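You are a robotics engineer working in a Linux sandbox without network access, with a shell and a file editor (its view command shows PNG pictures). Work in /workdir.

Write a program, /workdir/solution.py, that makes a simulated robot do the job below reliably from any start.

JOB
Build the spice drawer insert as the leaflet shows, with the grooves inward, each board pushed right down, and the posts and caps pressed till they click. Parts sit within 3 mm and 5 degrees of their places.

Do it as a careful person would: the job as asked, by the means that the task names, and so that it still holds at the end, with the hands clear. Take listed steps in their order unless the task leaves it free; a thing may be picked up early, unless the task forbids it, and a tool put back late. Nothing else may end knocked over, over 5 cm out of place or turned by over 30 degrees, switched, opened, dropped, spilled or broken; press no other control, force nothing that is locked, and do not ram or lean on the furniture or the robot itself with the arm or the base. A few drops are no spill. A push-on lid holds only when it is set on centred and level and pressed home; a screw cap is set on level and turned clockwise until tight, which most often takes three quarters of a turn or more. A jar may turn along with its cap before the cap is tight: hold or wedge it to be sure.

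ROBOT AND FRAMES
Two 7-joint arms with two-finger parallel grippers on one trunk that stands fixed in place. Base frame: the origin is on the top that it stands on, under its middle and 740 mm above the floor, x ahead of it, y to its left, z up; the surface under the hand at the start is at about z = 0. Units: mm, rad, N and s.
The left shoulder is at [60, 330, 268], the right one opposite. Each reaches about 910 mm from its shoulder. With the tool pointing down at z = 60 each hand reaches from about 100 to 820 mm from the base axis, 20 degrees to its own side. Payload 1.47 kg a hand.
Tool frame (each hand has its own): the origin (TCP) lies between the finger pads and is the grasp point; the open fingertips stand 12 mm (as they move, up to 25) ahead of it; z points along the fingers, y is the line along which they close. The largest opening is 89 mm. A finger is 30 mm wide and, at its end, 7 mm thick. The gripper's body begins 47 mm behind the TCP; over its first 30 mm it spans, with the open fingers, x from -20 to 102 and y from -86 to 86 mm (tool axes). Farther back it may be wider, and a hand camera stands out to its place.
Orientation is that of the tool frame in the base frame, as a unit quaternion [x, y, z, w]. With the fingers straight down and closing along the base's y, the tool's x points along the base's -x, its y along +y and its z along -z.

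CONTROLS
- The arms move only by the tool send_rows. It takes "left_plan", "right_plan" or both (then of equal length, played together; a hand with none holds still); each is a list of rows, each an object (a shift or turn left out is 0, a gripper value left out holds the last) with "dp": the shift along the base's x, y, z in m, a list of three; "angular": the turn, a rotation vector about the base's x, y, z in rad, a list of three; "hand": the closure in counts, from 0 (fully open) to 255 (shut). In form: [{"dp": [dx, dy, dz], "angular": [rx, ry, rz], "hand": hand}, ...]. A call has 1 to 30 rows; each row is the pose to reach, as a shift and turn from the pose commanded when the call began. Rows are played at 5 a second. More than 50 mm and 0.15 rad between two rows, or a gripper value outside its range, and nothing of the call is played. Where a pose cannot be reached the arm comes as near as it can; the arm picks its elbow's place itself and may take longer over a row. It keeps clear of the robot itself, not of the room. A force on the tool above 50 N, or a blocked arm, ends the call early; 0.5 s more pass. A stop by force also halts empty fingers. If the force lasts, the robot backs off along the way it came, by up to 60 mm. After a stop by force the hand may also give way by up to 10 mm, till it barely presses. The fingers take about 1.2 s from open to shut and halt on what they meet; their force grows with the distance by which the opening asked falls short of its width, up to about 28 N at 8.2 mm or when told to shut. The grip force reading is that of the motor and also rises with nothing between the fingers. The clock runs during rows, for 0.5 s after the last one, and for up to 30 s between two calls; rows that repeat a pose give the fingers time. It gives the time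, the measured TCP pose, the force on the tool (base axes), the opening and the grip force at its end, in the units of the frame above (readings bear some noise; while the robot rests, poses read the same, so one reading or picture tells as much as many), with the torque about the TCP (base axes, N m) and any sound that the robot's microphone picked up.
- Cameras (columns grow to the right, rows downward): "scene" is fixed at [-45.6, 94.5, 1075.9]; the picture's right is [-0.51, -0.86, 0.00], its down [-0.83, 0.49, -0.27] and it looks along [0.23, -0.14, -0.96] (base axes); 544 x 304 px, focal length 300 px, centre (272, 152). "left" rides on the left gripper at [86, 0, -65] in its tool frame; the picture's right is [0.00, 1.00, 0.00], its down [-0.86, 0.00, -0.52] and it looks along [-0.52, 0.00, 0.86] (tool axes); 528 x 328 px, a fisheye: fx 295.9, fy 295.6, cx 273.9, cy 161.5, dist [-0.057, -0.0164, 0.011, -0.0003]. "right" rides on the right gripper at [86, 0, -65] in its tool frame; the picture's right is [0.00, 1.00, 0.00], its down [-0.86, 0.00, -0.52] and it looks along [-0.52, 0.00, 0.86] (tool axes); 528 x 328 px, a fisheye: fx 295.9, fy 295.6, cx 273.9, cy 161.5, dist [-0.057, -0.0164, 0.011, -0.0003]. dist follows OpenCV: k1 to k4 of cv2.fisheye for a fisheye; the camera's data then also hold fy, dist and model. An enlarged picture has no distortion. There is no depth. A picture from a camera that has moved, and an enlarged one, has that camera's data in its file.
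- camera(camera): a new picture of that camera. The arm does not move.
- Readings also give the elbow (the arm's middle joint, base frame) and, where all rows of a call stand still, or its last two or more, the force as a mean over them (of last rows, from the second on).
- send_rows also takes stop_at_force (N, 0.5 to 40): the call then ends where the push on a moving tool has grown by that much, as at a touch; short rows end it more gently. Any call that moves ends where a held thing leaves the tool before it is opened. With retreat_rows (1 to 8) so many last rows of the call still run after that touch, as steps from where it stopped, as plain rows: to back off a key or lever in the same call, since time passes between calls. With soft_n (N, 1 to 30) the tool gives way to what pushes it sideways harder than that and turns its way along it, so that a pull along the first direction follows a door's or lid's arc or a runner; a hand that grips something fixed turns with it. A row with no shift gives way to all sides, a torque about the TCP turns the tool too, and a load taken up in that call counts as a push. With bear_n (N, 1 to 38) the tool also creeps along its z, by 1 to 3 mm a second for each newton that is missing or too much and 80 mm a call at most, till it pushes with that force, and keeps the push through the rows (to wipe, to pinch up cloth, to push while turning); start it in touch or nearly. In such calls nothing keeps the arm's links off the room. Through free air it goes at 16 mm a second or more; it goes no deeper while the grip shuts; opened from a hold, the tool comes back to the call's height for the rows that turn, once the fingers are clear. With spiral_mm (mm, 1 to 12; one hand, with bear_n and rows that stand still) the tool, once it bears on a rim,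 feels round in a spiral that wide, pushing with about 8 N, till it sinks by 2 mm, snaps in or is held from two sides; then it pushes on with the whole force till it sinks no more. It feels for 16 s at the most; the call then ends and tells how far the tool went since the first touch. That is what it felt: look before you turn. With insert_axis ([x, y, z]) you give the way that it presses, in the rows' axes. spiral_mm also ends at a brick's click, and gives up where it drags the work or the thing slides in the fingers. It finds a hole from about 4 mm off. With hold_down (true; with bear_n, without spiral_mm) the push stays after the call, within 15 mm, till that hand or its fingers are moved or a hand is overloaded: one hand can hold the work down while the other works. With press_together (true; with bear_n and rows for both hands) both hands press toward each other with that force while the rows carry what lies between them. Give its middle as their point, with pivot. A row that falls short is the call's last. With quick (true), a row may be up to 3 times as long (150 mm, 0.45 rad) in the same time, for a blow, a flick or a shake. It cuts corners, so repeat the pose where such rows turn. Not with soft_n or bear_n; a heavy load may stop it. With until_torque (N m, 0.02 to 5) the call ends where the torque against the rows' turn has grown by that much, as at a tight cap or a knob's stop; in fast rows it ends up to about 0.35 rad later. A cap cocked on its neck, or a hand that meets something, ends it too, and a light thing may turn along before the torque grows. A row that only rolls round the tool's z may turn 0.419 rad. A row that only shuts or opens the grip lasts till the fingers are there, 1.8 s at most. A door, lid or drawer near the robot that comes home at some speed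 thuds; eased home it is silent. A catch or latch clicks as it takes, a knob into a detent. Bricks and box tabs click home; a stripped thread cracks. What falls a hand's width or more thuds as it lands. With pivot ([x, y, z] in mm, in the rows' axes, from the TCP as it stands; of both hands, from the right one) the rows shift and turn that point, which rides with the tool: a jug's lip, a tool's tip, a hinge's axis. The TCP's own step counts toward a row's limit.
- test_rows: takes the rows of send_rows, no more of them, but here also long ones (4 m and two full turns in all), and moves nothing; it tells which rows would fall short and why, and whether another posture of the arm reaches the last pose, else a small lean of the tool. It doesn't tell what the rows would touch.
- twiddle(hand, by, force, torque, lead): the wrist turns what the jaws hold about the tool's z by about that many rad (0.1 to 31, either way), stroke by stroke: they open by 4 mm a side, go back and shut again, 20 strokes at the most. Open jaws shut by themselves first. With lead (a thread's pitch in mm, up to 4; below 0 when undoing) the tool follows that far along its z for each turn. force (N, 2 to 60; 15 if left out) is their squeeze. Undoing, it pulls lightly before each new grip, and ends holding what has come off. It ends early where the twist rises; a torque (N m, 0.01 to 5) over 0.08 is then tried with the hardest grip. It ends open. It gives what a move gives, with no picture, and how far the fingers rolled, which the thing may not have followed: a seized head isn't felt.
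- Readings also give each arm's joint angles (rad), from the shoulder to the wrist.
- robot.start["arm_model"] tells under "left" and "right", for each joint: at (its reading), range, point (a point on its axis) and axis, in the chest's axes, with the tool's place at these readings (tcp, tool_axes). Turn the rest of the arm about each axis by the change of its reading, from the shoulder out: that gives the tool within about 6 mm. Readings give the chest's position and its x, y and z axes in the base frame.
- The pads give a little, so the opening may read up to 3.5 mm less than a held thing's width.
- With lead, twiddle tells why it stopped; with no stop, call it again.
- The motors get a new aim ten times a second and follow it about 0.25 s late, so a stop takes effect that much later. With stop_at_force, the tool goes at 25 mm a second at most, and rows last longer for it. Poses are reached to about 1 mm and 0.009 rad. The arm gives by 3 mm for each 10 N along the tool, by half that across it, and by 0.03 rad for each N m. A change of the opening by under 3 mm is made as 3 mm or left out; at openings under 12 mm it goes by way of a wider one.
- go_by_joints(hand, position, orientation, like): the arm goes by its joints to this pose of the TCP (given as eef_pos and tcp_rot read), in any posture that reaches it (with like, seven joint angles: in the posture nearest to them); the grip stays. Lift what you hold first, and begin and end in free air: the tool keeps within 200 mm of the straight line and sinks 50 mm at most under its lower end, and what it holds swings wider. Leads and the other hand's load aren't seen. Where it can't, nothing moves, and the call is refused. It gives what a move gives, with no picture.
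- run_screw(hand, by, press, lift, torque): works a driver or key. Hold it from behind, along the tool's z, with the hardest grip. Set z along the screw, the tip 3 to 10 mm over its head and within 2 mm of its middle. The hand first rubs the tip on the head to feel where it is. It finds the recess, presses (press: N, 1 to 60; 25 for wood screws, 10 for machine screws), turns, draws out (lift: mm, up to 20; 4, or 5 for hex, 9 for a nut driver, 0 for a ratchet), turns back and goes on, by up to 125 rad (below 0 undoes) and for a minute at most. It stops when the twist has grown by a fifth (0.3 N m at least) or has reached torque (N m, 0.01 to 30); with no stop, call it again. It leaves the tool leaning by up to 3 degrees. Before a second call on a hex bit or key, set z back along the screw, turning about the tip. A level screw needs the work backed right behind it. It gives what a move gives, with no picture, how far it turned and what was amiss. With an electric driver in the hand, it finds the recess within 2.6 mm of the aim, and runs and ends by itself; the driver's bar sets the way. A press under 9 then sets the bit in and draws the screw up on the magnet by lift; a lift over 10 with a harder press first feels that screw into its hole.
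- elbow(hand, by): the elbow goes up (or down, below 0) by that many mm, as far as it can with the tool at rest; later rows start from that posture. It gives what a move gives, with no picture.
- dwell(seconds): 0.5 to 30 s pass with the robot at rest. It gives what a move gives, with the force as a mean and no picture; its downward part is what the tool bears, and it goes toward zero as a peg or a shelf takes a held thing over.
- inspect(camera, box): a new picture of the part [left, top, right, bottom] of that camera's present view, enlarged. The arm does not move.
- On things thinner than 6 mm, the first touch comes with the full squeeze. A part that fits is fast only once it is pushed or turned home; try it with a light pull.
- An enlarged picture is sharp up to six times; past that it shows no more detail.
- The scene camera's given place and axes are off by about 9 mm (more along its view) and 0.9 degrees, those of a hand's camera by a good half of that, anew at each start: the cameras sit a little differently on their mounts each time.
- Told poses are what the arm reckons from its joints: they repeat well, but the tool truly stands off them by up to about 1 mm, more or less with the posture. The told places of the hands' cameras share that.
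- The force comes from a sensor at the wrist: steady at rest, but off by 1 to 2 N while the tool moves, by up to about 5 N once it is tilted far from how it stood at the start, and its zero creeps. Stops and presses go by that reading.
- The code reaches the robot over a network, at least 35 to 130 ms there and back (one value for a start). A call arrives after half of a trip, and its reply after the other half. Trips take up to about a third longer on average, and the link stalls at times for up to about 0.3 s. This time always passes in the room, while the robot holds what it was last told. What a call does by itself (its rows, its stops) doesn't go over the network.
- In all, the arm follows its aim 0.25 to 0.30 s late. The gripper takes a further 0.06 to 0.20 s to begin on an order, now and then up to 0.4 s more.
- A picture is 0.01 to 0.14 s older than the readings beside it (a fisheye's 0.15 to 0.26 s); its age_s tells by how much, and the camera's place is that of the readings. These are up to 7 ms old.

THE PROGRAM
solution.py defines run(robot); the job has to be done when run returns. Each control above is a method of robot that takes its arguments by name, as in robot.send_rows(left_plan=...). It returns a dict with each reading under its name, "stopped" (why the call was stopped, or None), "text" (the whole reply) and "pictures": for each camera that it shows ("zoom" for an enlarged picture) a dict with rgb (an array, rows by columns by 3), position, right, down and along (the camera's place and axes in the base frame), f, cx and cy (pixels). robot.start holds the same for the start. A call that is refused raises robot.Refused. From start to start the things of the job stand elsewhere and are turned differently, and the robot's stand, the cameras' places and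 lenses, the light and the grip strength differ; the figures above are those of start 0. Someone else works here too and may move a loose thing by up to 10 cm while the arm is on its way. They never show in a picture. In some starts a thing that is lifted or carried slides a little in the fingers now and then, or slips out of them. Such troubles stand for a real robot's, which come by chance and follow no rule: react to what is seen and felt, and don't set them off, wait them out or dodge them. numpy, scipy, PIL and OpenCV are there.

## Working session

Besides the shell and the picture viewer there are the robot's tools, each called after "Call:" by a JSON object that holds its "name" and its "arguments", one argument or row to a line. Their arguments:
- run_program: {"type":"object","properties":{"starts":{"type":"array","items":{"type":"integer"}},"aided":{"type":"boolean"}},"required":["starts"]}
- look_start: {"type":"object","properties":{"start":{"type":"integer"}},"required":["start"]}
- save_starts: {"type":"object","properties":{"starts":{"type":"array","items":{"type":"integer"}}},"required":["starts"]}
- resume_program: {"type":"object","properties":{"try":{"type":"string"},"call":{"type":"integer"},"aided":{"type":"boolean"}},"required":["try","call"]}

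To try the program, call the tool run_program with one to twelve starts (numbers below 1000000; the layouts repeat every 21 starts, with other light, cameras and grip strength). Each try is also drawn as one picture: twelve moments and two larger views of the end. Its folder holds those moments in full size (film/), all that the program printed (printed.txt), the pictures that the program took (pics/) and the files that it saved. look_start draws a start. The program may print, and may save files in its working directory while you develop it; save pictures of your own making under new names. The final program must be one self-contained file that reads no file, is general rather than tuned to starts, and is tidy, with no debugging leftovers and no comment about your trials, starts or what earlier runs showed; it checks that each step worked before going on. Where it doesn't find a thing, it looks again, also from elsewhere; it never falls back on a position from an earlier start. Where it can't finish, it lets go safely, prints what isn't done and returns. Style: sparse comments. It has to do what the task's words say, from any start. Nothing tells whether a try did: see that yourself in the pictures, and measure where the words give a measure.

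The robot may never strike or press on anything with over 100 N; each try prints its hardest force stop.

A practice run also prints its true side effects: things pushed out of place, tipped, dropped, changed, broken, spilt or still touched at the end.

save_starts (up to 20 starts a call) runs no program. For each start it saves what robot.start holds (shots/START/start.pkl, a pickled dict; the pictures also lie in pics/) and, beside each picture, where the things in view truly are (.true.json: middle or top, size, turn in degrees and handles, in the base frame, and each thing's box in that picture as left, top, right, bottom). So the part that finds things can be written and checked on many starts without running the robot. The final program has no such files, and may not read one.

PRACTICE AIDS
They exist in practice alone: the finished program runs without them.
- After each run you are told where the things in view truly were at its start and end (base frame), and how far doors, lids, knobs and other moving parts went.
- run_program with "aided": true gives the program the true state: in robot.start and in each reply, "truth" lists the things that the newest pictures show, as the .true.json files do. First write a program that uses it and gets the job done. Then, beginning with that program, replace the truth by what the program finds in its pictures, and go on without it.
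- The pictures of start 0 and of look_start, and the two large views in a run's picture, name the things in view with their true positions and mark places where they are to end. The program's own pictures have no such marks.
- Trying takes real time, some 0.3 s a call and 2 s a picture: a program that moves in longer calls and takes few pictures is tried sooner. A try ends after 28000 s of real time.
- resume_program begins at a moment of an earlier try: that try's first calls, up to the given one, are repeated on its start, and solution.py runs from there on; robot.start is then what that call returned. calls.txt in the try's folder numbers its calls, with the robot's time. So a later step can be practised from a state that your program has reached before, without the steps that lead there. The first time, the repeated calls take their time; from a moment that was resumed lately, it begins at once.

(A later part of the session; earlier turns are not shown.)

```bash
cd /workdir && sed -n 480,960p src/f_job.py
```

```text
                raise Lost(f'a {kind.name} is not where it was')
            thing.pose, T = seen, seen @ grasp.pose
            if not near(seen, expected, 8, 12):
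                self.tried[mark] -= 1
            elif self.approach(arm, T, grasp.opening, None, self.relief()):
                break
        else:
            raise Lost(f'a {kind.name} does not show clearly')
        arm.open_to(grasp.opening)
        if not near(arm.aim, T, 120, 15):
            self.go(arm, moved(T, dz=HOVER))
        self.loose.remove(thing)
        self.grasp(arm, thing, grasp)
        arm.follow([moved(arm.aim, dz=30)], 8)
        return arm

    def grasp(self, arm, thing, grasp, **options):
        """Goes down on the thing and shuts the fingers on it."""
        T = thing.pose @ grasp.pose
        arm.follow([moved(T, dz=42)])
        arm.follow([T], 5, stop_at_force=6)
        if not near(arm.pose, T, 3, 2):
            raise Lost(f'the fingers met something on the way to a {thing.kind.name}')
        pose = frame((inv(arm.pose) @ T)[:3, 3]) @ inv(grasp.pose)
        if grasp.width > 45:
            arm.open_to(grasp.width - grasp.slack - 9)
        if arm.width > grasp.width - grasp.slack - 6:
            arm.shut(**options)
        log('grip', thing.kind.name, round(grasp.width, 1), arm.width, (inv(arm.pose) @ T)[:3, 3], arm.force)
        if not -4.5 - grasp.slack < arm.width - grasp.width < 1.5 + grasp.slack:
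            raise Lost(f'the fingers did not close on a {thing.kind.name}')
        arm.load = Thing(thing.kind, moved(pose, dy=-pose[1, 3]))

    def touch(self, arm, thing, points, depth, shift=(0, 0, 0)):
        """Takes the shut fingertips to a point on the thing, or up to a depth below it, with room for the shift.

        Gives the tool pose that has them at that point.
        """
        others, tips = self.relief(but=thing), []
        for (k, point), yaw, lean in itertools.product(enumerate(points), range(0, 360, 15), (0, 10, -10, 20, -20)):
            T = tips_at(point, yaw, lean)
            if arm.strain(T) < np.inf:
                P = arm.points(T, 0)
                tips.append((k / 2 + abs(lean) / 4 + others.crowding(P) + others.crowding(P + shift), moved(T, dz=8), T))
        goal = self.hover(arm, tips, np.eye(4), 0, 35, 0).tag
        arm.shut()
        self.lower(arm, moved(goal, dz=-depth), 4)
        return goal

    def ways_out(self, thing, headings, lengths):
        """The shifts, by their headings from the thing's own, that nothing blocks; first those after which it is best taken.

        A lying post would roll if it went far to the side.
        """
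        kind, relief, P, ways = thing.kind, self.relief(but=thing), skin(thing.boxes(), 6) + (0, 0, 2), []
        for heading, length in itertools.product(headings, lengths):
            shift = rot('z', yaw_of(thing.pose) + heading) @ (length, 0, 0)
            blocked = [(relief.depths(P + t * shift, 2) > 0).mean() for t in (0, 0.4, 0.7, 1)]
            rolls = kind is LYING and length * abs(np.sin(np.radians(heading))) > 31
            if max(blocked) < blocked[0] + 0.03 and not rolls and self.inland(thing.pose[:3, 3], shift):
                poses = [(0, moved(thing.pose, *shift) @ turn, thing) for turn in kind.turns[::3]]
                ease = min((choice.cost + grasp.cost for arm, grasp in itertools.product(self.arms, kind.grasps[::1 + len(kind.grasps) // 50])
                            for choice in self.holds(arm, relief, poses, grasp)), default=30)
                room = min(self.room(thing.pose[:3, 3] + shift, relief), 150)
                ways.append((ease - room / 10 + length / 30 + 8 * self.tried['drag', heading], heading, shift))
        return [way[1:] for way in sorted(ways, key=lambda way: way[0])]

    def drag(self, thing):
        """Moves a part with the shut fingertips to where a hand can take it more easily; False if there is no such way.

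        What lies flat is pulled along under them, and a board that stands or leans is pushed by its end.
        """
        kind, (middle, half) = thing.kind, thing.boxes()[0]
        pushed = not isinstance(kind, Small) and not (isinstance(kind, Fallen) and kind.flat and kind.square)
        ways = self.ways_out(thing, (0, 180), (65,)) if pushed else self.ways_out(thing, range(0, 360, 30), (25, 55, 85))
        arms = sorted(self.arms, key=lambda arm: abs(norm(middle[:3, 3] - arm.shoulder) - 480))
        for (heading, shift), arm in itertools.product(ways[:3] if self.tried['drag'] < 5 else [], arms):
            if pushed:
                points = apply(middle, [((half[0] + 22) * (1 if heading else -1), 0, z) for z in (0, -8, 8, -15, 15)])
            else:
                points = apply(thing.pose, summit(kind) + [(x * half[0], y, 0) for x in (0, 0.5, -0.5) for y in (0, 4, -4)])
            try:
                self.touch(arm, thing, points, -2 if pushed else 10, shift * (1 + 0.1 * pushed))
            except Trouble:
                self.withdraw()
                continue
            log('drag', kind.name, thing.pose[:3, 3], pushed, heading, shift)
            self.tried.update(['drag', ('drag', heading)])
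            with contextlib.suppress(Short):
                if not pushed:
                    self.press(arm, 9, arm.pose[2, 3] - 5)
                arm.follow([moved(arm.aim, *(shift * (1 + 0.1 * pushed)))], 5, stop_at_force=12)
            log('dragged', arm.pose[:3, 3], arm.force)
            arm.follow([moved(arm.aim, *(-0.05 * shift * pushed + (0, 0, 5)))])
            arm.rise(55)
            thing.pose = moved(thing.pose, *shift)
            return True
        return False

    @staticmethod
    def room(point, relief):
        """How far the point is from all that rises above a finger's reach, with low things counting as farther off."""
        P = grid(around(frame(point), 150), 6.0, point[2]).reshape(-1, 3)
        heights = relief.depths(P, 2)
        return np.min(norm(P - point) * (1 + 60 / heights.clip(1)), where=heights > 3, initial=150)

    def hover(self, arm, targets, grip, opening, height, hand=None):
        """Takes the hand to a height above the target that suits best, and gives that choice."""
        relief = self.relief()
        self.park(self.arms[arm is self.left])
        for _ in range(2):
            choices = self.ranked(arm, relief, targets, grip, opening)
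            for choice in choices[:12] + choices[12::len(choices) // 12 + 1]:
                if self.approach(arm, choice.tool, opening, arm.load, relief):
                    self.above(arm, choice.tool, height, hand, hand)
                    arm.clicked = False
                    return choice
            self.home(arm)
        raise Trouble(f'the {arm.name} hand cannot get to its place')

    def bring(self, arm, targets, height):
        arm.load.doubt = 1
        return self.hover(arm, targets, inv(arm.load.pose), arm.width + 9, height).tag

    def seats(self, kind, seat):
        return [(0, self.base @ seat @ turn, seat @ turn) for turn in kind.turns]

    def spots(self, kind, near_to, count, cork=True):
        """Free places for a part, each in twelve turns: on the cork or on the table, whichever is wished for first."""
        relief, body = self.relief(), skin(posed(kind.rest, kind.body), 8)
        body = np.concatenate([body + (x, y, 2) for x, y in rect(18, 18)] + [body + (0, 0, 2)])
        inner = [self.base @ flat(x, y) for y in (0, 45, -45) for x in (0, 50, -50, 85, -85)]
        outer = sorted((flat(x, y) for x in range(180, 520, 40) for y in range(-660, 330, 40)), key=lambda T: norm(gap(T, near_to)[0]))
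        poses = (T @ flat(0, 0, yaw) for T in (inner + outer if cork else outer + inner) for yaw in range(0, 360, 30))
        free = (T @ kind.rest for T in poses if relief.depth(apply(T, body * (1, 1, 0) + (0, 0, 2)), 2) < 0)
        return list(itertools.islice(free, count))

    def places(self, kind, near_to):
        """Targets for setting a part down as it is."""
        spots = self.spots(kind, near_to, 300, cork=isinstance(kind, Small))
        return [(k / 24, T, resting(kind, T)) for k, T in enumerate(spots)]

    def align(self, arm, seat, height):
        """Brings the load to a height above its seat, going by what the camera shows; gives the tool's final goal."""
        for _ in range(3):
            view, load = arm.look(), arm.load
            if not self.track(view.without(load)):
                raise Lost('the base is not where it was')
            if load.kind in BOARDS:
                log('in hand', *gap(load.pose, load.kind.in_hand(view, load.pose)) * np.array([[1], [1000]]), data=(load.kind.name, load.pose))
                load.pose = load.kind.in_hand(view, load.pose)
            goal = self.base @ seat @ inv(load.pose)
            d, w = gap(arm.pose, moved(goal, dz=height))
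            log('align', d, 1000 * w)
            if np.abs(d).max() > 3:
                arm.follow([at_height(goal, arm.aim[2, 3])], 15)
                if arm.follow([moved(goal, dz=height)], 5, stop_at_force=3):
                    raise Trouble(f'a {load.kind.name} met something above its seat')
                continue
            step = np.r_[d, w] * (np.abs(np.r_[d, w]) > (0.75, 0.75, 3, 0.007, 0.007, 0.0055))
            if not step.any():
                break
            arm.send([nudged(arm.aim, step)])
        return moved(arm.aim, dz=goal[2, 3] - arm.pose[2, 3])

    def lower(self, arm, goal, force):
        """Goes down toward the goal until something resists; gives the height that is left."""
        arm.follow([moved(goal, dz=-2)], 5, stop_at_force=force)
        log('lower', round(arm.pose[2, 3] - goal[2, 3], 1), arm.force, arm.torque, arm.clicked)
        return arm.pose[2, 3] - goal[2, 3]

    def rub(self, arm, middle, radius, start):
        """Rubs the load round a circle on what it rests on."""
        middle = at_height(middle, arm.pose[2, 3] - 3)
        arm.send([middle] + [moved(middle, *(rot('z', start + a) @ (radius, 0, 0))) for a in range(0, 361, 30)] + [middle])
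        log('rub', radius, round(middle[2, 3] + 3 - arm.pose[2, 3], 1), arm.force)

    def sink(self, arm, kind, goal):
        """Lowers a post or a cap to its catch, rubbing it round in growing circles while it rests on the rim."""
        for k, (radius, start) in enumerate(RUBS):
            height = self.lower(arm, goal, 5)
            if height < kind.rim - 3.5 or arm.clicked:
                return True
            if height > kind.rim + 3:
                break
            goal = goal if k else at_height(arm.aim, goal[2, 3])
            self.rub(arm, goal, radius, start)
        return False

    def slide(self, arm, goal, axes):
        """Lowers a board in its grooves. From each ledge that it comes to rest on, it hops to the sides until it passes."""
        height, k = self.lower(arm, goal, 8), 0
        while height > 18 and k < len(HOPS):
            aside = moved(goal, *(axes[:, :2] @ HOPS[k]))
            lifted = at_height(aside, arm.pose[2, 3] + 3)
            arm.send([at_height(arm.aim, lifted[2, 3]), lifted, lifted])
            log('hop', HOPS[k])
            ledge, height, k = height, self.lower(arm, aside, 8), k + 1
            if height < ledge - 5:
                goal, k = aside, 0
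        return height <= 18

    def yielded(self, arm, dz, drift=np.zeros(2)):
        """Moves up or down a little, against a drift or a force to the side, so that what is pressed stays upright."""
        side = arm.force[:2] / 2.5 * (np.abs(arm.force[:2]) > 2) - drift * (np.abs(drift) > 1)
        arm.send([moved(arm.aim, *side.clip(-1.2, 1.2), dz)])

    def press(self, arm, force, lowest):
        """Presses down in steps up to the force, or only lightly once there has been a click."""
        start = arm.pose
        for _ in range(20):
            force = min(force, 15) if arm.clicked else force
            if arm.force[2] > force - 2 or arm.pose[2, 3] < lowest:
                break
            try:
                self.yielded(arm, -np.clip((force - arm.force[2]) / 8, 1.2, 2.2), gap(start, arm.pose)[0][:2])
            except Trouble:
                if not arm.clicked:
                    raise
            log('press', round(arm.pose[2, 3], 1), arm.force, arm.clicked, gap(start, arm.pose)[0][:2])

    def release(self, arm, height=70):
        arm.load = None
        for _ in range(3):
            if arm.force[2] > 8:
                self.yielded(arm, (arm.force[2] - 3) / 5)
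        arm.open_to(min(arm.width + 9.5, OPEN))
        arm.rise(height)

    def put_down(self, arm, targets=None):
        """Sets the load down on one of the targets, or as it is on a free place close by."""
        kind = arm.load.kind
        choice = self.hover(arm, targets or self.places(kind, arm.pose), inv(arm.load.pose), arm.width + 9, 45)
        if self.lower(arm, moved(choice.tool, dz=-18), 2.5) > 55:
            raise Trouble(f'a {kind.name} met something on its way down')
        if not isinstance(kind, Small):
            self.press(arm, 10, choice.tool[2, 3] - 20)
        if isinstance(kind, Fallen) and kind.inverted:
            self.release(arm, 12)
            arm.follow([moved(arm.aim, *(35 * arm.aim[:3, 1] + (0, 0, 12)))], 5, hand=40)
            raise Lost(f'a {kind.name} that was upside down has been laid flat')
        self.loose.append(choice.tag)
        self.release(arm)

    def hand_over(self, giver):
        """Turns a board that is held by its edges upright in the air, where the other hand takes it by its faces."""
        taker, board, held = self.arms[giver is self.left], giver.load.kind.board, giver.load.pose @ giver.load.kind.straight
        point = np.array([390, -230 * giver.side, 220])
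        out = np.degrees(np.arctan2(*(point - giver.shoulder)[1::-1]))
        self.go(giver, max((frame(point, wrist(out - roll, 0, roll)) for roll in (90, -90)), key=lambda T: (T @ held)[2, 2]))
        thing = astray(board, giver.pose @ held)
        grasps = [Grasp(abs(x) / 30, pinch((x, 0, board.height - 10), yaw, 0), board.width, 28, 1)
                  for x in np.arange(-70, 71, 10) for yaw in (0, 180) if norm(apply(thing.pose, (x, 0, 0))[:2] - point[:2]) > 58]
        try:
            giver.parked = True
            grasp = self.hover(taker, [(g.cost, thing.pose @ g.pose, g) for g in grasps], np.eye(4), 28, 110, 28).tag
        finally:
            giver.parked = False
        self.grasp(taker, thing, grasp, soft_n=4)
        giver.load = None
        giver.open_to(giver.width + 20)
        giver.follow([giver.aim @ frame((0, 0, -100))], 14)
        return taker

    def recover(self, thing):
        """Takes up a board that lies astray and sets it down upright, or at least flat in the open."""
        kind = thing.kind
        arm = self.pick(kind, self.lifted(thing))
        if kind.flat and kind.square and arm.width > kind.board.height - 5 and self.tried['hand over'] < 3:
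            self.tried['hand over'] += 1
            arm = self.hand_over(arm)
        self.put_down(arm)

    def stand_post(self):
        """Lifts a lying post and stands it on the base's cork, or lays it there if the hand cannot turn it up."""
        targets = [(k / 50, T @ LYING.upright, Thing(STANDING, T)) for k, T in enumerate(self.spots(STANDING, self.base, 36))]
        targets += [(20, T, Thing(LYING, T)) for T in self.spots(LYING, self.base, 12)]
        self.put_down(self.pick(LYING, targets), targets)

    def level(self, arm):
        """Rests a board on a flat place, which levels it in the fingers, and lets go if it has slid far in them."""
        kind = arm.load.kind
        choice = self.hover(arm, [(k / 12, T, None) for k, T in enumerate(self.spots(kind, arm.pose, 72))],
                            inv(arm.load.pose), arm.width + 9, 45)
        self.lower(arm, moved(choice.tool, dz=-6), 7)
        for _ in range(3):
            self.press(arm, 16, choice.tool[2, 3] - 12)
        if arm.force[2] < 9:
            raise Trouble('a board did not come to rest')
        held = arm.pose @ arm.load.pose
        T = flat(held[0, 3], held[1, 3], yaw_of(held), choice.part[2, 3])
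        log('levelled', round(held[2, 3] - T[2, 3], 1))
        if abs(held[2, 3] - T[2, 3]) > 6:
            self.loose.append(Thing(kind, T, doubt=-5))
            return self.release(arm)
        arm.load = Thing(kind, inv(arm.pose) @ T)
        arm.rise(20)

    @contextlib.contextmanager
    def fitting(self, arm, thing):
        """Lists the thing as fitted once it has left the fingers; one that slips out may well have dropped into its seat."""
        try:
            yield
        finally:
            if not arm.load:
                self.fitted.append(thing)

    def fit_board(self, kind, seat):
        if self.busy() and self.busy().load.doubt:
            self.level(self.busy())
        arm = self.pick(kind, self.seats(kind, seat))
        thing = Thing(kind, self.bring(arm, self.seats(kind, seat), 95), doubt=1)
        goal = self.align(arm, thing.pose, 70)
        goal = Entry(arm, goal).run()
        with self.fitting(arm, thing):
            if not self.slide(arm, goal, (self.base @ thing.pose)[:3, :3]):
                raise Trouble(f'a {kind.name} stuck on its way down')
            self.press(arm, 14, goal[2, 3] - 4)
            thing.doubt = abs(arm.pose[2, 3] - goal[2, 3]) > 1.2 or arm.force[2] < 8
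            self.release(arm)

    def fit_small(self, kind, seat):
        """Presses a post into its socket, or a cap onto its post."""
        arm = self.busy()
        if arm and arm.load.doubt:
            self.put_down(arm)
        for _ in range(4):
            if kind is STANDING and not any(thing and thing.kind is kind for thing in self.loose + [arm.load for arm in self.arms]):
                self.stand_post()
        arm = self.pick(kind, self.seats(kind, seat))
        thing = Thing(kind, self.bring(arm, self.seats(kind, seat), kind.rim + 45), doubt=3)
        with self.fitting(arm, thing):
            goal = self.align(arm, thing.pose, kind.rim + 4)
            if not self.sink(arm, kind, goal):
                raise Trouble(f'a {kind.name} did not go in')
            self.press(arm, 40, goal[2, 3] - kind.give)
            if not arm.clicked and arm.force[2] < 5:
                raise Lost(f'a {kind.name} found no seat')
            self.release(arm)
            thing.doubt *= not arm.clicked

    def press_home(self, thing):
        """Presses a part that may not be home with the shut fingertips, which also feel whether it is there at all."""
        arm, kind, board = self.right, thing.kind, thing.kind in BOARDS
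        goal = self.touch(arm, thing, apply(self.base @ thing.pose, [summit(kind)]), 0)
        seated = arm.pose[2, 3] < goal[2, 3] + 6 or not board and self.sink(arm, kind, goal)
        touched = arm.aim
        if seated:
            self.press(arm, 22 if board else 47, goal[2, 3] - 4)
        height, force = arm.pose[2, 3] - goal[2, 3], arm.force[2]
        log('home', kind.name, round(height, 1), force, arm.clicked)
        arm.follow([touched], 4)
        arm.rise(60)
        if not arm.clicked and (not seated or force < 10):
            self.tried['miss'] += 1
            if self.tried['miss'] % 2 == 0:
                self.fitted.remove(thing)
            raise Lost(f'a {kind.name} was not felt on its seat')
        if not arm.clicked and (height > 2.5 or force < (18 if board else 42)):
            raise Trouble(f'a {kind.name} is not home')
        thing.doubt = 0 if arm.clicked else thing.doubt - 1

    def pushes(self, arm, wanted):
        """Fingertip poses beside the base, each with a shift through its middle that takes its corners away from the column."""
        relief, found = Relief(self.ground, [b for thing in self.loose for b in thing.boxes()]), []
        rim = skin([box((-150, -110, 6), (150, 110, 6))], 5)
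        rim = rim[~within(np.eye(4), rim, 149, 109)]

        def room(T):
            return min(norm(apply(T, np.c_[SOCKETS, np.zeros(4)])[:, :2] - arm.shoulder[:2]).min(), 150)

        def clear(T):
            return (relief.depth(apply(T, rim), 6) < 0 and relief.depth(apply(T, rim * (1, 1, 2)), 12) < 0
                    and all(relief.depth(apply(blend(self.base, T, t), rim), 2) < 0 for t in (0.5, 0.75)))

        log('room', round(room(self.base)))
        sides = ((0, 150), (90, 110), (180, 150), (270, 110)) if room(self.base) < wanted else ()
        for (side, half), slant, length in itertools.product(sides, (0, 12, -12, 24, -24), range(14, 45, 6)):
            edge, out = self.base @ flat(0, 0, side, 3 - BASE_TOP), rot('z', slant)[:, 0]
            shift = -length * edge[:3, :3] @ out
            gain = room(moved(self.base, *shift)) - room(self.base) - length / 10
            for yaw, lean in itertools.product((90, -90), (0, 10, -10, 20, -20)) if gain > 8 and clear(moved(self.base, *shift)) else ():
                T = edge @ tips_at(out * (half + 17) / out[0], yaw, lean)
                cost = abs(lean) / 10 + abs(slant) / 12 - gain / 3 + relief.crowding(arm.points(T, 0) + shift)
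                found.append((cost, T, shift * (1 + 5 / length)))
        return [(c.cost, c.tool, c.tag) for c in self.ranked(arm, self.relief(), found, np.eye(4), 0)]

    def make_room(self, arm):
        """Pushes the base a little with the shut fingertips where a corner lies too close to the arm's column."""
        for wanted in (125, 118, 110):
            self.settled, pushes = self.base, self.pushes(arm, wanted)
            if not pushes:
                break
            _, T, _, shift = self.hover(arm, pushes, np.eye(4), 0, 30, 0)
            arm.shut()
            if self.lower(arm, moved(T, dz=2), 4) < 2:
                arm.follow([moved(arm.aim, *shift)], 5, stop_at_force=15)
                log('pushed', shift, gap(T, arm.pose)[0], arm.force)
                self.base = moved(self.base, *(gap(T, arm.pose)[0][:2] * (1 - 5 / norm(shift))))
            arm.follow([moved(arm.aim, *(-4 * shift / norm(shift)))])
            arm.rise(40)
            self.find_base(self.overlook(arm, 0))
        self.settled = self.base

    def withdraw(self):
        """Lifts the hands out of whatever they were doing, the empty one first."""
        for arm in sorted(self.arms, key=lambda arm: arm.load is not None):
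            if not arm.parked:
                if not arm.load:
                    arm.open_to(min(arm.width + 10, OPEN))
                arm.rise(np.clip((170 if arm.load else 330) - arm.aim[2, 3], 5, 90))

    def persist(self, action):
        """Does the action, and after a setback looks round as need be and does it again."""
        lost = False
        for k, turn in enumerate(TURNS):
            try:
                if k:
                    self.withdraw()
                if lost or k % 3 == 0 < k and self.ready:
                    self.take_stock(turn)
                if k % 4 == 0 < k and self.busy():
                    self.put_down(self.busy())
                return action(turn)
            except Trouble as why:
                print('setback:', why)
                log('SETBACK', why)
                trouble, lost = why, isinstance(why, Lost) and self.ready
                if not isinstance(why, Stuck):
                    places = [arm.pose[:2, 3] for arm in self.arms if not arm.parked]
                    self.trail = places + [p for p in self.trail[:3] if all(norm(p - q) > 50 for q in places)]
        raise trouble

    def step(self):
        if self.fitted and self.fitted[-1].doubt:
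            return self.press_home(self.fitted[-1])
        for thing in [self.busy().load] if self.busy() else self.loose[:]:
            if isinstance(thing.kind, Fallen):
                with contextlib.suppress(Stuck):
                    return self.recover(thing)
        if not self.busy() and not near(self.base, self.settled, 15, 5):
            self.make_room(self.right)
        kind, seat = STEPS[len(self.fitted)]
        (self.fit_board if kind in BOARDS else self.fit_small)(kind, seat)
        self.tried.clear()

    def undone(self):
        return STEPS[sum(not thing.doubt for thing in self.fitted):]

    def build(self):
        if not self.ready:
            self.wake()
            self.persist(self.get_to_know)
        self.ready = True
        for _ in range(4 * len(STEPS)):
            if self.undone():
                self.persist(lambda _: self.step())

    def finish(self):
        """Sets down what is still held, takes the hands away and says what is left to do."""
        for action in (self.withdraw, lambda: self.busy() and self.put_down(self.busy()),
                       lambda: self.park(self.left), lambda: self.park(self.right)):
            with contextlib.suppress(Trouble):
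                action()
        left = collections.Counter(kind.name for kind, _ in self.undone())
        print('not fitted: ' + ', '.join(f'{n} x {name}' for name, n in left.items()) if left else 'the insert is built')


def run(robot):
    job = Job(robot)
    try:
        job.build()
    except Trouble as why:
        print('gave up:', why)
        log('TROUBLE', why)
    job.finish()
```

```bash
cd /workdir && cat src/c_parts.py src/d_arm.py
```

```text
# ---------------------------------------------------------------- the parts

LEVEL = (0, 1, 5)
SOCKETS = np.array([(135, 95), (-135, 95), (-135, -95), (135, -95)], float)
BASE_TOP = 12.0
BASE_BODY = [box((-150, -110, -BASE_TOP), (150, 110, 0)), box((-128, -88, -1), (128, 88, 0))]

BASE_EDGES = Outline('bright').loop(rect(150, 110), 0, 5, trim=2).loop(rect(128, 88), 0.3, 5, -1, trim=2)
for corner in SOCKETS:
    BASE_EDGES.loop(rect(6.4, 6.4, *corner), 0, 2.2, -1, trim=2)

Grasp = collections.namedtuple('Grasp', 'cost pose width opening slack', defaults=[0])


def spot_base(view, walled=False):
    kind, z, a, b = ('wood', BASE_TOP + 55, 139, 99) if walled else ('pale', BASE_TOP, 150, 110)
    found = scan(view, kind, (-60, 700, -560, 200), 5.0, z, [rect(a, b)], [rect(a + 19, b + 19)], range(0, 180, 3), 100)
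    return at_height(found[0][1], BASE_TOP) if found and found[0][0] > 0.45 else None


def pinch(point, yaw, lean):
    """The tool pose that has the middle of the pads at the point."""
    R = wrist(yaw, lean)
    return frame(point - 12 * R[:, 2], R)


def tips_at(point, yaw, lean):
    """The tool pose that has the lowest part of the shut fingertips at the point."""
    return frame(point, wrist(yaw, lean)) @ frame((14 * np.sign(lean), 0, -TIP))


def low_pinch(x, yaw, lean, tip=TIP):
    """The tool pose that takes a low thing at x with the pads' ends, just clear of what it lies on."""
    R = wrist(yaw, lean)
    T = frame((x, 0, 0) - R @ (-9 * np.clip(lean / 30, -1, 1), 0, tip - 7), R)
    return moved(T, dz=1.5 - apply(T, (-16 * np.sign(lean), 0, tip))[2])


class Thing:
    def __init__(self, kind, pose, doubt=0):
        self.kind, self.pose, self.doubt = kind, pose, doubt

    def boxes(self, T=np.eye(4)):
        return posed(T @ self.pose, self.kind.body)


def summit(kind):
    """The middle of the top of a part, in its own frame."""
    P = skin(kind.body, 3)
    return P[P[:, 2] > P[:, 2].max() - 1].mean(0)


class Board:
    """A kind of board. Its frame lies in the middle of the top edge, with x along it and y out of the grooved face."""
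    hands = dict(left=4, right=0)

    def __init__(self, name, length, thick, height, holds, grooves=(), slots=(), slotted=1):
        self.name, self.length, self.width, self.height = name, length, thick, height
        self.grooves, self.slots, self.slotted = grooves, slots, slotted
        a, b = length / 2, thick / 2
        self.body = [box((-a, -b, -height), (a, b, 0))]
        self.rest = frame((0, 0, height))
        self.turns = [flat(0, 0, yaw) for yaw in ((0,) if grooves else (0, 180))]
        self.grasps = [Grasp(cost + abs(lean) / 5, flat(0, 0, yaw) @ pinch((-x, 0, -10), 0, lean), thick, thick + 16)
                       for cost, x in holds for lean in (0, 15, -15, 30) for yaw in ((0, 180) if grooves else (0,))]
        self.map = 'bright' if grooves else 'timber'
        self.plain = Outline(self.map).loop(rect(a, b), 0, 4, trim=1, skip=(1, 3)).loop(rect(a, b), 0, 0.5, trim=1, skip=(0, 2))
        self.edges = Outline(self.map)
        ends = [-a] + [x + s * 4.2 for x in slots for s in (-1, 1) if slotted > 0] + [a]
        for x0, x1 in zip(ends[::2], ends[1::2]):
            top = rect((x1 - x0) / 2, b, (x0 + x1) / 2)
            self.edges.loop(top, 0, 0.6, trim=1, skip=(0, 2)).loop(top, 0, 2.5, trim=1, skip=(1, 2, 3) if grooves else (1, 3))
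        if grooves:
            ends = [-a] + [x + s * 4.2 for x in grooves for s in (-1, 1)] + [a]
            for x0, x1 in zip(ends[::2], ends[1::2]):
                self.edges.line((x0, b, 0), (x1, b, 0), (0, -1, 0), 2.5, 1)
            for x in grooves:
                self.edges.loop(rect(4.2, 1.5, x, b - 1.5), 0, 0.4, -1, trim=0.7, skip=(2,))
        self.sparse = Outline(self.map).loop(rect(a, b), 0, 8, trim=8, skip=(1, 3))
        for x in grooves:
            self.sparse.loop(rect(4.2, 1.5, x, b - 1.5), 0, 1, -1, trim=0.5, skip=(0, 2))
        self.held = copy.copy(self.edges)
        self.held.kind = 'colour'

    def steps(self, view, T, shifts, margin):
        """How much the top's colour changes at either end, for each shift along the board; nan where an end is hidden."""
        x = np.add.outer(shifts, np.outer((1, -1), self.length / 2 + np.array([-6 - margin, -3 - margin, -margin, margin, 14, 18])))
        P = apply(T, x[..., None] * (1, 0, 0))
        colours = view.sample(view['colour'], view.px(P))
        steps = norm(colours[:, :, 3:] - np.median(colours[:, :, :3], 2, keepdims=True)).min(2)
        return np.where(view.shows(P, 3).all(2), steps, np.nan)

    def spot(self, view, strip):
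        """The pose of a board whose top is that strip, or None."""
        line = grid((-70, 70, 0, 1), 4.0, 0.0)
        if (view.mean('redness', apply(strip, line)) < 0.37) != bool(self.grooves):
            return None
        shifts = np.arange(60 - self.length / 2, self.length / 2 - 60)
        steps = gaussian_filter1d(np.nan_to_num(self.steps(view, strip, shifts, 2.0).min(1)), 1.5)
        return self.measure(view, strip @ frame((shifts[steps.argmax()], 0, 0)), 0.83) if steps.max() > 0.1 else None

    def measure(self, view, T, least=0.6):
        """The pose of the upright board, turned so that its grooves fit, or None."""
        T, rough = fit([view], self.plain if self.grooves else self.edges, T, LEVEL, (4, 2, 1.2))
        if self.grooves:
            notches = 0.0
            for x, s in itertools.product(self.grooves, (1, -1)):
                notch = grid((x - 1.5, x + 1.6, s * 2.7 - 0.5, s * 2.7 + 0.6), 0.5, 0.0)
                before, at, after = (view.mean('bright', apply(T, notch + (dx, 0, 0))) for dx in (-9, 0, 9))
                notches += s * np.nan_to_num(before + after - 2 * at)
            if abs(notches) < 0.5:
                return None
            T = T @ flat(0, 0, 0 if notches > 0 else 180)
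        T, share = fit([view], self.edges, T, LEVEL, (2.5, 1.5, 1))
        steps = self.steps(view, T, [0], 3.5)
        return T if max(share, rough - 0.1) > least and (steps > 0.12).any() and not (steps < 0.12).any() else None

    def in_hand(self, view, pose):
        """Where the view shows a held board in the tool's frame; it has to lie flat between the pads."""
        found = [(0.55, pose)]
        for aside in (0, 0.9, -0.9):
            T = view.tool @ pose @ flat(0, aside)
            for free, reaches in ((LEVEL, (1.2, 0.8)), ((0,), (3, 1.5)), (LEVEL, (0.8, 0.5))):
                T, share = fit([view], self.held, T, free, reaches)
            T = inv(view.tool) @ T
            if abs(T[:3, 3] @ T[:3, 1]) < 1.4 and norm(T[::2, 1][:2]) < 0.012:
                found.append((share, T))
        return max(found, key=lambda f: f[0])[1]


LONG_SIDE = Board('long side', 256, 8, 55, ((0, 0), (2, 25), (2, -40)), grooves=(-67.5, 0, 67.5))
SHORT_SIDE = Board('short side', 176, 8, 55, ((0, 12), (2, 35), (3, -20)), grooves=(-31.7, 31.7))
LONG_DIVIDER = Board('long divider', 266, 5, 50, ((0, 0), (2, 25)), slots=(-67.5, 0, 67.5))
SHORT_DIVIDER = Board('short divider', 186, 5, 50, ((0, 8), (2, 0)), slots=(-31.7, 31.7), slotted=-1)
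BOARDS = LONG_SIDE, SHORT_SIDE, LONG_DIVIDER, SHORT_DIVIDER


def spot_strips(view, known):
    """Frames on long narrow strips of wood at the height of a board's top, other than the known boxes."""
    P = grid(view.area, 2.0, 52.0)
    image = view.sample(view['timber'], view.px(P))
    image = cv2.morphologyEx(cv2.GaussianBlur(image, (0, 0), 0.7), cv2.MORPH_TOPHAT, np.ones((7, 7)))
    free = cv2.erode((view.shows(P) & ~hidden(view.eye, P, known, 2)).astype(np.uint8), np.ones((5, 5)))
    image = np.sqrt(image) * free * view.sample(view['wood'], view.px(P))
    size, peaks, strips = int(norm(image.shape)), [], []
    for yaw in range(180):
        M = cv2.getRotationMatrix2D((image.shape[1] / 2, image.shape[0] / 2), yaw, 1)
        M[:, 2] += (size - np.array(image.shape[::-1])) / 2
        scores, back = cv2.blur(cv2.warpAffine(image, M, (size, size)), (81, 3)), cv2.invertAffineTransform(M)
        peaks += [(scores[v, u], yaw, *(P[0, 0, :2] + 2 * back @ (u, v, 1))) for v, u in enumerate(scores.argmax(1)) if scores[v, u] > 0.2]
    for _, yaw, x, y in sorted(peaks, reverse=True):
        if len(strips) < 12 and not any(within(T, (x, y, 0), 130, 14) for T in strips):
            strips.append(flat(x, y, yaw, 52))
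    return strips


def spot_boards(view, base, known, kinds):
    """The upright boards of those kinds that the view shows."""
    found = []
    for strip, kind in itertools.product(spot_strips(view, known) if kinds else (), kinds):
        z = kind.height + base[2, 3] * within(base, strip[:3, 3], 150, 110)
        T = kind.spot(view, moved(strip, *((strip[:3, 3] - view.eye) * (z - 52) / (52 - view.eye[2]))))
        if T is not None:
            found.append(Thing(kind, T))
    return found


class Small:
    """A post or a cap in one of its attitudes. Its frame lies under its middle, on what it rests on."""
    hands, rest = dict(left=3, right=0), np.eye(4)

    def spot(self, view, area, floor=0.0, count=6, res=2.0, yaws=None):
        found = scan(view, self.map, area, res, floor + self.top, self.cores, self.rims, yaws or self.yaws, self.apart, count)
        return [(score, at_height(T, floor)) for score, T in found if score > self.least]

    def corners(self, T, grow):
        return apply(T, skin([(B, half + grow) for B, half in self.body], 100))


class Standing(Small):
    """A post on its tenon."""
    name, map, width, top, apart, least = 'post', 'metal', 22, 67, 25, 0.45
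    body = [box((-11, -11, 11), (11, 11, 67)), box((-6, -6, 0), (6, 6, 11)), box((-4, -4, 67), (4, 4, 75))]
    cores = [rect(4, 4)] + [rect(2.5, 2.5, x, y) for x in (8, -8) for y in (8, -8)]
    rims = [rect(2, 13, x, 0) for x in (16, -16)] + [rect(13, 2, 0, y) for y in (16, -16)]
    yaws, rim, give = range(0, 90, 10), 11, 8
    turns = [flat(0, 0, yaw) for yaw in range(0, 360, 90)]
    grasps = [Grasp(abs(lean) / 12, pinch((0, 0, 50), 0, lean), 22, 38) for lean in (0, 15, -15, 30, -30, 45)]
    edges = Outline('steel')
    for x, y in rect(7.85, 7.85):
        edges.loop(rect(2.9, 2.9, x, y), 67, 0.5, trim=1)

    def measure(self, view, T):
        T, _ = fit([view], self.edges, T, LEVEL, (2.5, 1.5, 1), posed(T, self.body[2:]))
        Q, share = fit([view], self.edges, T, (0, 1, 2, 5), (1, 1), posed(T, self.body[2:]))
        return None if share < 0.6 else Q if near(T, Q, 4, 3) else T


class Lying(Small):
    """A post on its side, with x toward its stud."""
    name, map, width, top, apart, least = 'post', 'metal', 22, 20, 30, 0.6
    body = [box((-26, -11, 0), (29, 11, 22)), box((-37, -6, 5), (37, 6, 17))]
    cores = [rect(14, 10, x) for x in (-14, 14)]
    rims = [rect(30, 3, 0, y) for y in (22, -22)] + [rect(3, 14, x, 0) for x in (47, -47)]
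    yaws = range(0, 180, 10)
    turns, hands = [np.eye(4)], dict(left=0.5, right=0)
    upright = frame((11, 0, 37), rot('y', -90))
    grasps = [Grasp(cost + extra, low_pinch(12, yaw, lean), 22, opening) for extra, opening in ((0, 42), (2, 32))
              for cost, yaw, lean in ((0, 180, -30), (1, 180, -22), (3, 180, -14), (1, 0, 52), (2, 0, 60), (2, 0, 45))]
    grasps += [Grasp(abs(lean) / 12 + extra, low_pinch(0, yaw, lean), 22, opening) for extra, opening in ((1, 42), (3, 32))
               for yaw, lean in ((0, 0), (180, 0), (0, 25), (180, 25), (180, 50), (180, 60), (0, -15), (0, -30))]
    grasps += [Grasp(6 + abs(lean) / 12, low_pinch(0, yaw, lean, tip_reach(75)), 75, 87)
               for yaw in (90, -90) for lean in (0, 15, -15, 30, -30, -36, 45, 55, 62)]
    edges = Outline('steel').loop(rect(5.5, 5.6, -31.5), 16.8, 0.5, trim=1, skip=(1,))
    for y in (7.85, -7.85):
        edges.loop(rect(27.4, 2.9, 1.5, y), 22, 0.5, trim=1, skip=(0, 2))
        edges.line((-25, np.sign(y) * 10.75, 22), (28, np.sign(y) * 10.75, 22), (0, -np.sign(y), 0), 2.5)

    def spot(self, view, *args):
        tenon = grid((-36, -29.9, -5, 5.1), 1.0, 14.0)
        return [(score, max((T, T @ flat(0, 0, 180)), key=lambda Q: np.nan_to_num(view.mean('steel', apply(Q, tenon)))))
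                for score, T in super().spot(view, *args)]

    def measure(self, view, T):
        rails = [box((-24.5, -9, 0), (27.5, 9, 20))]
        fits = [fit([view], self.edges, Q, LEVEL, (4, 2.5, 1.5, 0.8, 0.6), posed(Q, rails)) for Q in (T, T @ flat(0, 0, 180))]
        (_, worse), (T, share) = sorted(fits, key=lambda f: f[1])
        return T if share > max(0.6, worse + 0.08) else None


class Cap(Small):
    name, map, width, top, apart, least = 'cap', 'black', 27, 11, 25, 0.5
    body = [box((-13, -13, 0), (13, 13, 15))]
    cores, rims, yaws, rim, give = [disc(11)], [disc(22)], (0,), 8, 3
    turns = [flat(0, 0, yaw) for yaw in range(0, 360, 15)]
    grasps = [Grasp(abs(lean) / 12 + extra, low_pinch(0, 0, lean), 27, opening)
              for extra, opening in ((0, 43), (2, 35)) for lean in (0, 15, -15, 30, -30, 45)]
    shape = np.concatenate([np.c_[disc(r, 48), np.full(48, z)] for r, z in ((13.5, 0), (13.5, 11), (10.5, 15))])

    def measure(self, view, T):
        T, share = fit([view], silhouette('shade', self.shape, apply(inv(T), view.eye)), T, (0, 1), (4, 2.5, 1.5, 0.8))
        return T if share > 0.6 else None


STANDING, LYING, CAP = Standing(), Lying(), Cap()


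# ---------------------------------------------------------------- arms

class Arm:
    """One arm: keeps track of the commanded pose and turns paths into rows."""

    def __init__(self, robot, name):
        self.robot, self.name = robot, name
        self.side = 1 if name == 'left' else -1
        self.shoulder = np.add(robot.start['chest position'], robot.start['arm_model'][name]['point'][0])
        self.camera = Camera()
        self.offset, self.looks = np.zeros(6), 0
        self.load, self.parked, self.clicked = None, False, False
        self.read(robot.start)
        self.aim = self.pose

    def read(self, reply):
        key = self.name + '_'
        self.reading = frame(reply[key + 'eef_pos'], Rotation.from_quat(reply[key + 'tcp_rot']).as_matrix())
        self.pose = nudged(self.reading, self.offset)
        self.force = np.array(reply[key + 'ft_force'], float)
        self.torque = np.array(reply[key + 'wrist_torque'], float)
        self.width = float(reply[key + 'grip_width'])
        self.joints = np.array(reply[key + 'joint angles'], float)
        self.elbow = np.array(reply[key + 'elbow'], float)
        snap, pop = (reply['text'].partition('heard')[2].rfind(sound) for sound in ('snap', 'pop'))
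        self.clicked = self.clicked if snap == pop else snap > pop
        self.resting = False

    def rows(self, poses, hand=None):
        rows = []
        for T in poses:
            d, w = gap(self.aim, T)
            rows.append({'dp': (d / 1000).tolist(), 'angular': w.tolist()})
            if hand is not None:
                rows[-1]['hand'] = round(float(np.clip((88.7 - hand) / 0.3495, 0, 255)))
        return {self.name + '_plan': rows}

    def send(self, poses, hand=None, **options):
        """Plays one call; returns whether it ended at a touch that was asked for."""
        try:
            reply = self.robot.send_rows(**self.rows(poses, hand), **options)
        except self.robot.Refused as why:
            raise Trouble(f'a move was refused: {why}') from None
        self.read(reply)
        stop = reply['stopped'] or ''
        short = 'out of reach' in reply['text']
        self.aim = self.pose if stop or short or 'soft_n' in options else poses[-1]
        if self.load and ('left the tool' in stop or self.width < self.load.kind.width / 3):
            name, self.load = self.load.kind.name, None
            raise Lost(f'a {name} slipped out of the fingers')
        if 'left the tool' in stop:
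            return self.follow(poses[-1:], 14, hand=hand)
        if short:
            raise Short(f'the {self.name} arm fell short')
        if stop and 'as much as was asked' not in stop:
            raise Trouble(stop)
        return bool(stop)

    def follow(self, path, step=36.0, turn=0.14, hand=None, **options):
        """Moves along straight lines through the poses; True where a touch ended it."""
        poses = fill([self.aim] + list(path), step, turn) or [self.aim]
        for chunk in np.array_split(np.arange(len(poses)), -(-len(poses) // 22)):
            if self.send([poses[k] for k in chunk], hand, **options):
                return True
        d, w = gap(self.aim, self.pose)
        if norm(self.force) < 3:
            self.aim = blend(self.aim, self.pose, 1.0 if norm(d) > 2.5 or norm(w) > 0.02 else 0.25)
        return False

    def reaches(self, path, hand=None):
        """True if the arm can follow the path, False if it cannot take its last pose at all, else None."""
        try:
            text = self.robot.test_rows(**self.rows(path, hand))['text']
        except self.robot.Refused:
            return None
        return True if 'every row is in reach' in text else False if 'no clear posture' in text else None

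    def points(self, T, opening):
        """Points on the hand and on the ring where the forearm may end: on the shoulder's side, unless the tool leans far."""
        inward = np.cross(np.cross((0, 0, 1), apply(T, (0, 0, -247)) - self.shoulder), T[:3, 2]) @ T[:3, :3]
        ring = RING[(RING[:, :2] @ inward[:2] > -10 * norm(inward)) | (RING @ T[2, :3] < 247 * -T[2, 2] - 75)]
        return apply(T, np.r_[hand_points(round(opening)), ring])

    def rise(self, height):
        with contextlib.suppress(Short):
            self.follow([moved(self.aim, dz=height)], 14)

    def open_to(self, width):
        self.send([self.aim], hand=width)

    def shut(self, **options):
        self.send([self.aim] * (8 if options else 1), hand=-1, **options)

    def jump(self, T, like):
        """Goes by the joints to a pose in free air, in the posture nearest to the given one."""
        try:
            reply = self.robot.go_by_joints(hand=self.name, position=T[:3, 3].tolist(), like=list(like),
                                            orientation=Rotation.from_matrix(T[:3, :3]).as_quat().tolist())
        except self.robot.Refused:
            return False
        self.read(reply)
        self.aim = self.pose
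        return not reply['stopped']

    def rest(self):
        if not self.resting:
            self.read(self.robot.dwell(seconds=0.5))
            self.resting = True

    def look(self):
        """A picture at rest; it also ties the arm's readings to the frame in which the cameras are told."""
        self.rest()
        view = View(self.robot.camera(camera=self.name)['pictures'][self.name], self.camera, self.width)
        self.looks += 1
        change = (np.concatenate(gap(self.reading, view.tool)) - self.offset) / min(self.looks, 6)
        self.offset = self.offset + change
        self.pose, self.aim = view.tool, nudged(self.aim, change)
        return view

    def zoom(self, view, P, margin=8):
        """An enlarged picture of the part of the view that holds the points, or None."""
        uv = view.px(P)
        uv = uv[view.inside(uv, -margin)]
        if not len(uv):
            return None
        half = min(max(np.ptp(uv, axis=0).max() / 2 + margin, 36), 160)
        mid = np.clip((uv.min(0) + uv.max(0)) / 2, half, view.size - 1 - half)
        reply = self.robot.inspect(camera=self.name, box=[int(v) for v in (*(mid - half), *(mid + half))])
        return View(reply['pictures']['zoom'], self.camera, self.width)

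    def bearing(self, T):
        """How far the wrist is turned from where the camera faces the shoulder, which is the end of its range."""
        x, y = T[:2, 3] - self.shoulder[:2]
        return (wrist_angles(T)[0] - np.degrees(np.arctan2(y, x))) % 360

    def swing(self, A, B, delay=0.0):
        """Poses from A to B that keep off the arm's column and turn the wrist the way that its range allows.

        The delay is the share of the way, at each end, on which the tool doesn't turn.
        """
        angles, turn = wrist_angles(A), wrist_angles(B) - wrist_angles(A)
        (x0, y0), (x1, y1) = A[:2, 3] - self.shoulder[:2], B[:2, 3] - self.shoulder[:2]
        turn[0] = self.bearing(B) - self.bearing(A) + wrap(np.degrees(np.arctan2(y1, x1) - np.arctan2(y0, x0)))
        n = int(max(np.abs(turn).max() / 7 / (1 - 2 * delay), norm(B[:3, 3] - A[:3, 3]) / 30)) + 1
        poses = []
        for t in np.arange(1, n) / n:
            s = np.clip((t - delay) / (1 - 2 * delay), 0, 1)
            T = frame(blend(A, B, t)[:3, 3], wrist(*(angles + s * turn)))
            poses.append(self.outward(T, min(250, self.radius(A) + 10 * n * t, self.radius(B) + 10 * n * (1 - t))))
        return [A] + poses + [B]

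    def radius(self, T):
        """How far the nearer of fingertips and wrist is from the column."""
        return norm(apply(T, ((0, 0, TIP), (0, 0, -247)))[:, :2] - self.shoulder[:2]).min()

    def outward(self, T, radius):
        out = apply(T, (0, 0, -100))[:2] - self.shoulder[:2]
        return moved(T, *(out / norm(out) * max(0, radius - self.radius(T))))

    def strain(self, T):
        """A cost for how awkward the pose is; infinite where it is plainly out of reach."""
        out = apply(T, (0, 0, -247)) - self.shoulder
        twisted = abs(self.bearing(T) - 180)
        if norm(out) > 725 or norm(out[:2]) < 130 or twisted > 168:
            return np.inf
        folded = max(0, 260 - norm(out[:2])) / 40 + max(0, 235 - norm(out)) / 8
        return 0.5 * (twisted / 90) ** 3 + max(0, norm(out) - 620) / 25 + folded

    def wound(self):
        return bool((np.abs(self.joints[:5:2]) > (2.4, 1.75, 1.75)).any())

    def lift_elbow(self):
        if self.elbow[2] < 400:
            self.read(self.robot.elbow(hand=self.name, by=300))
```

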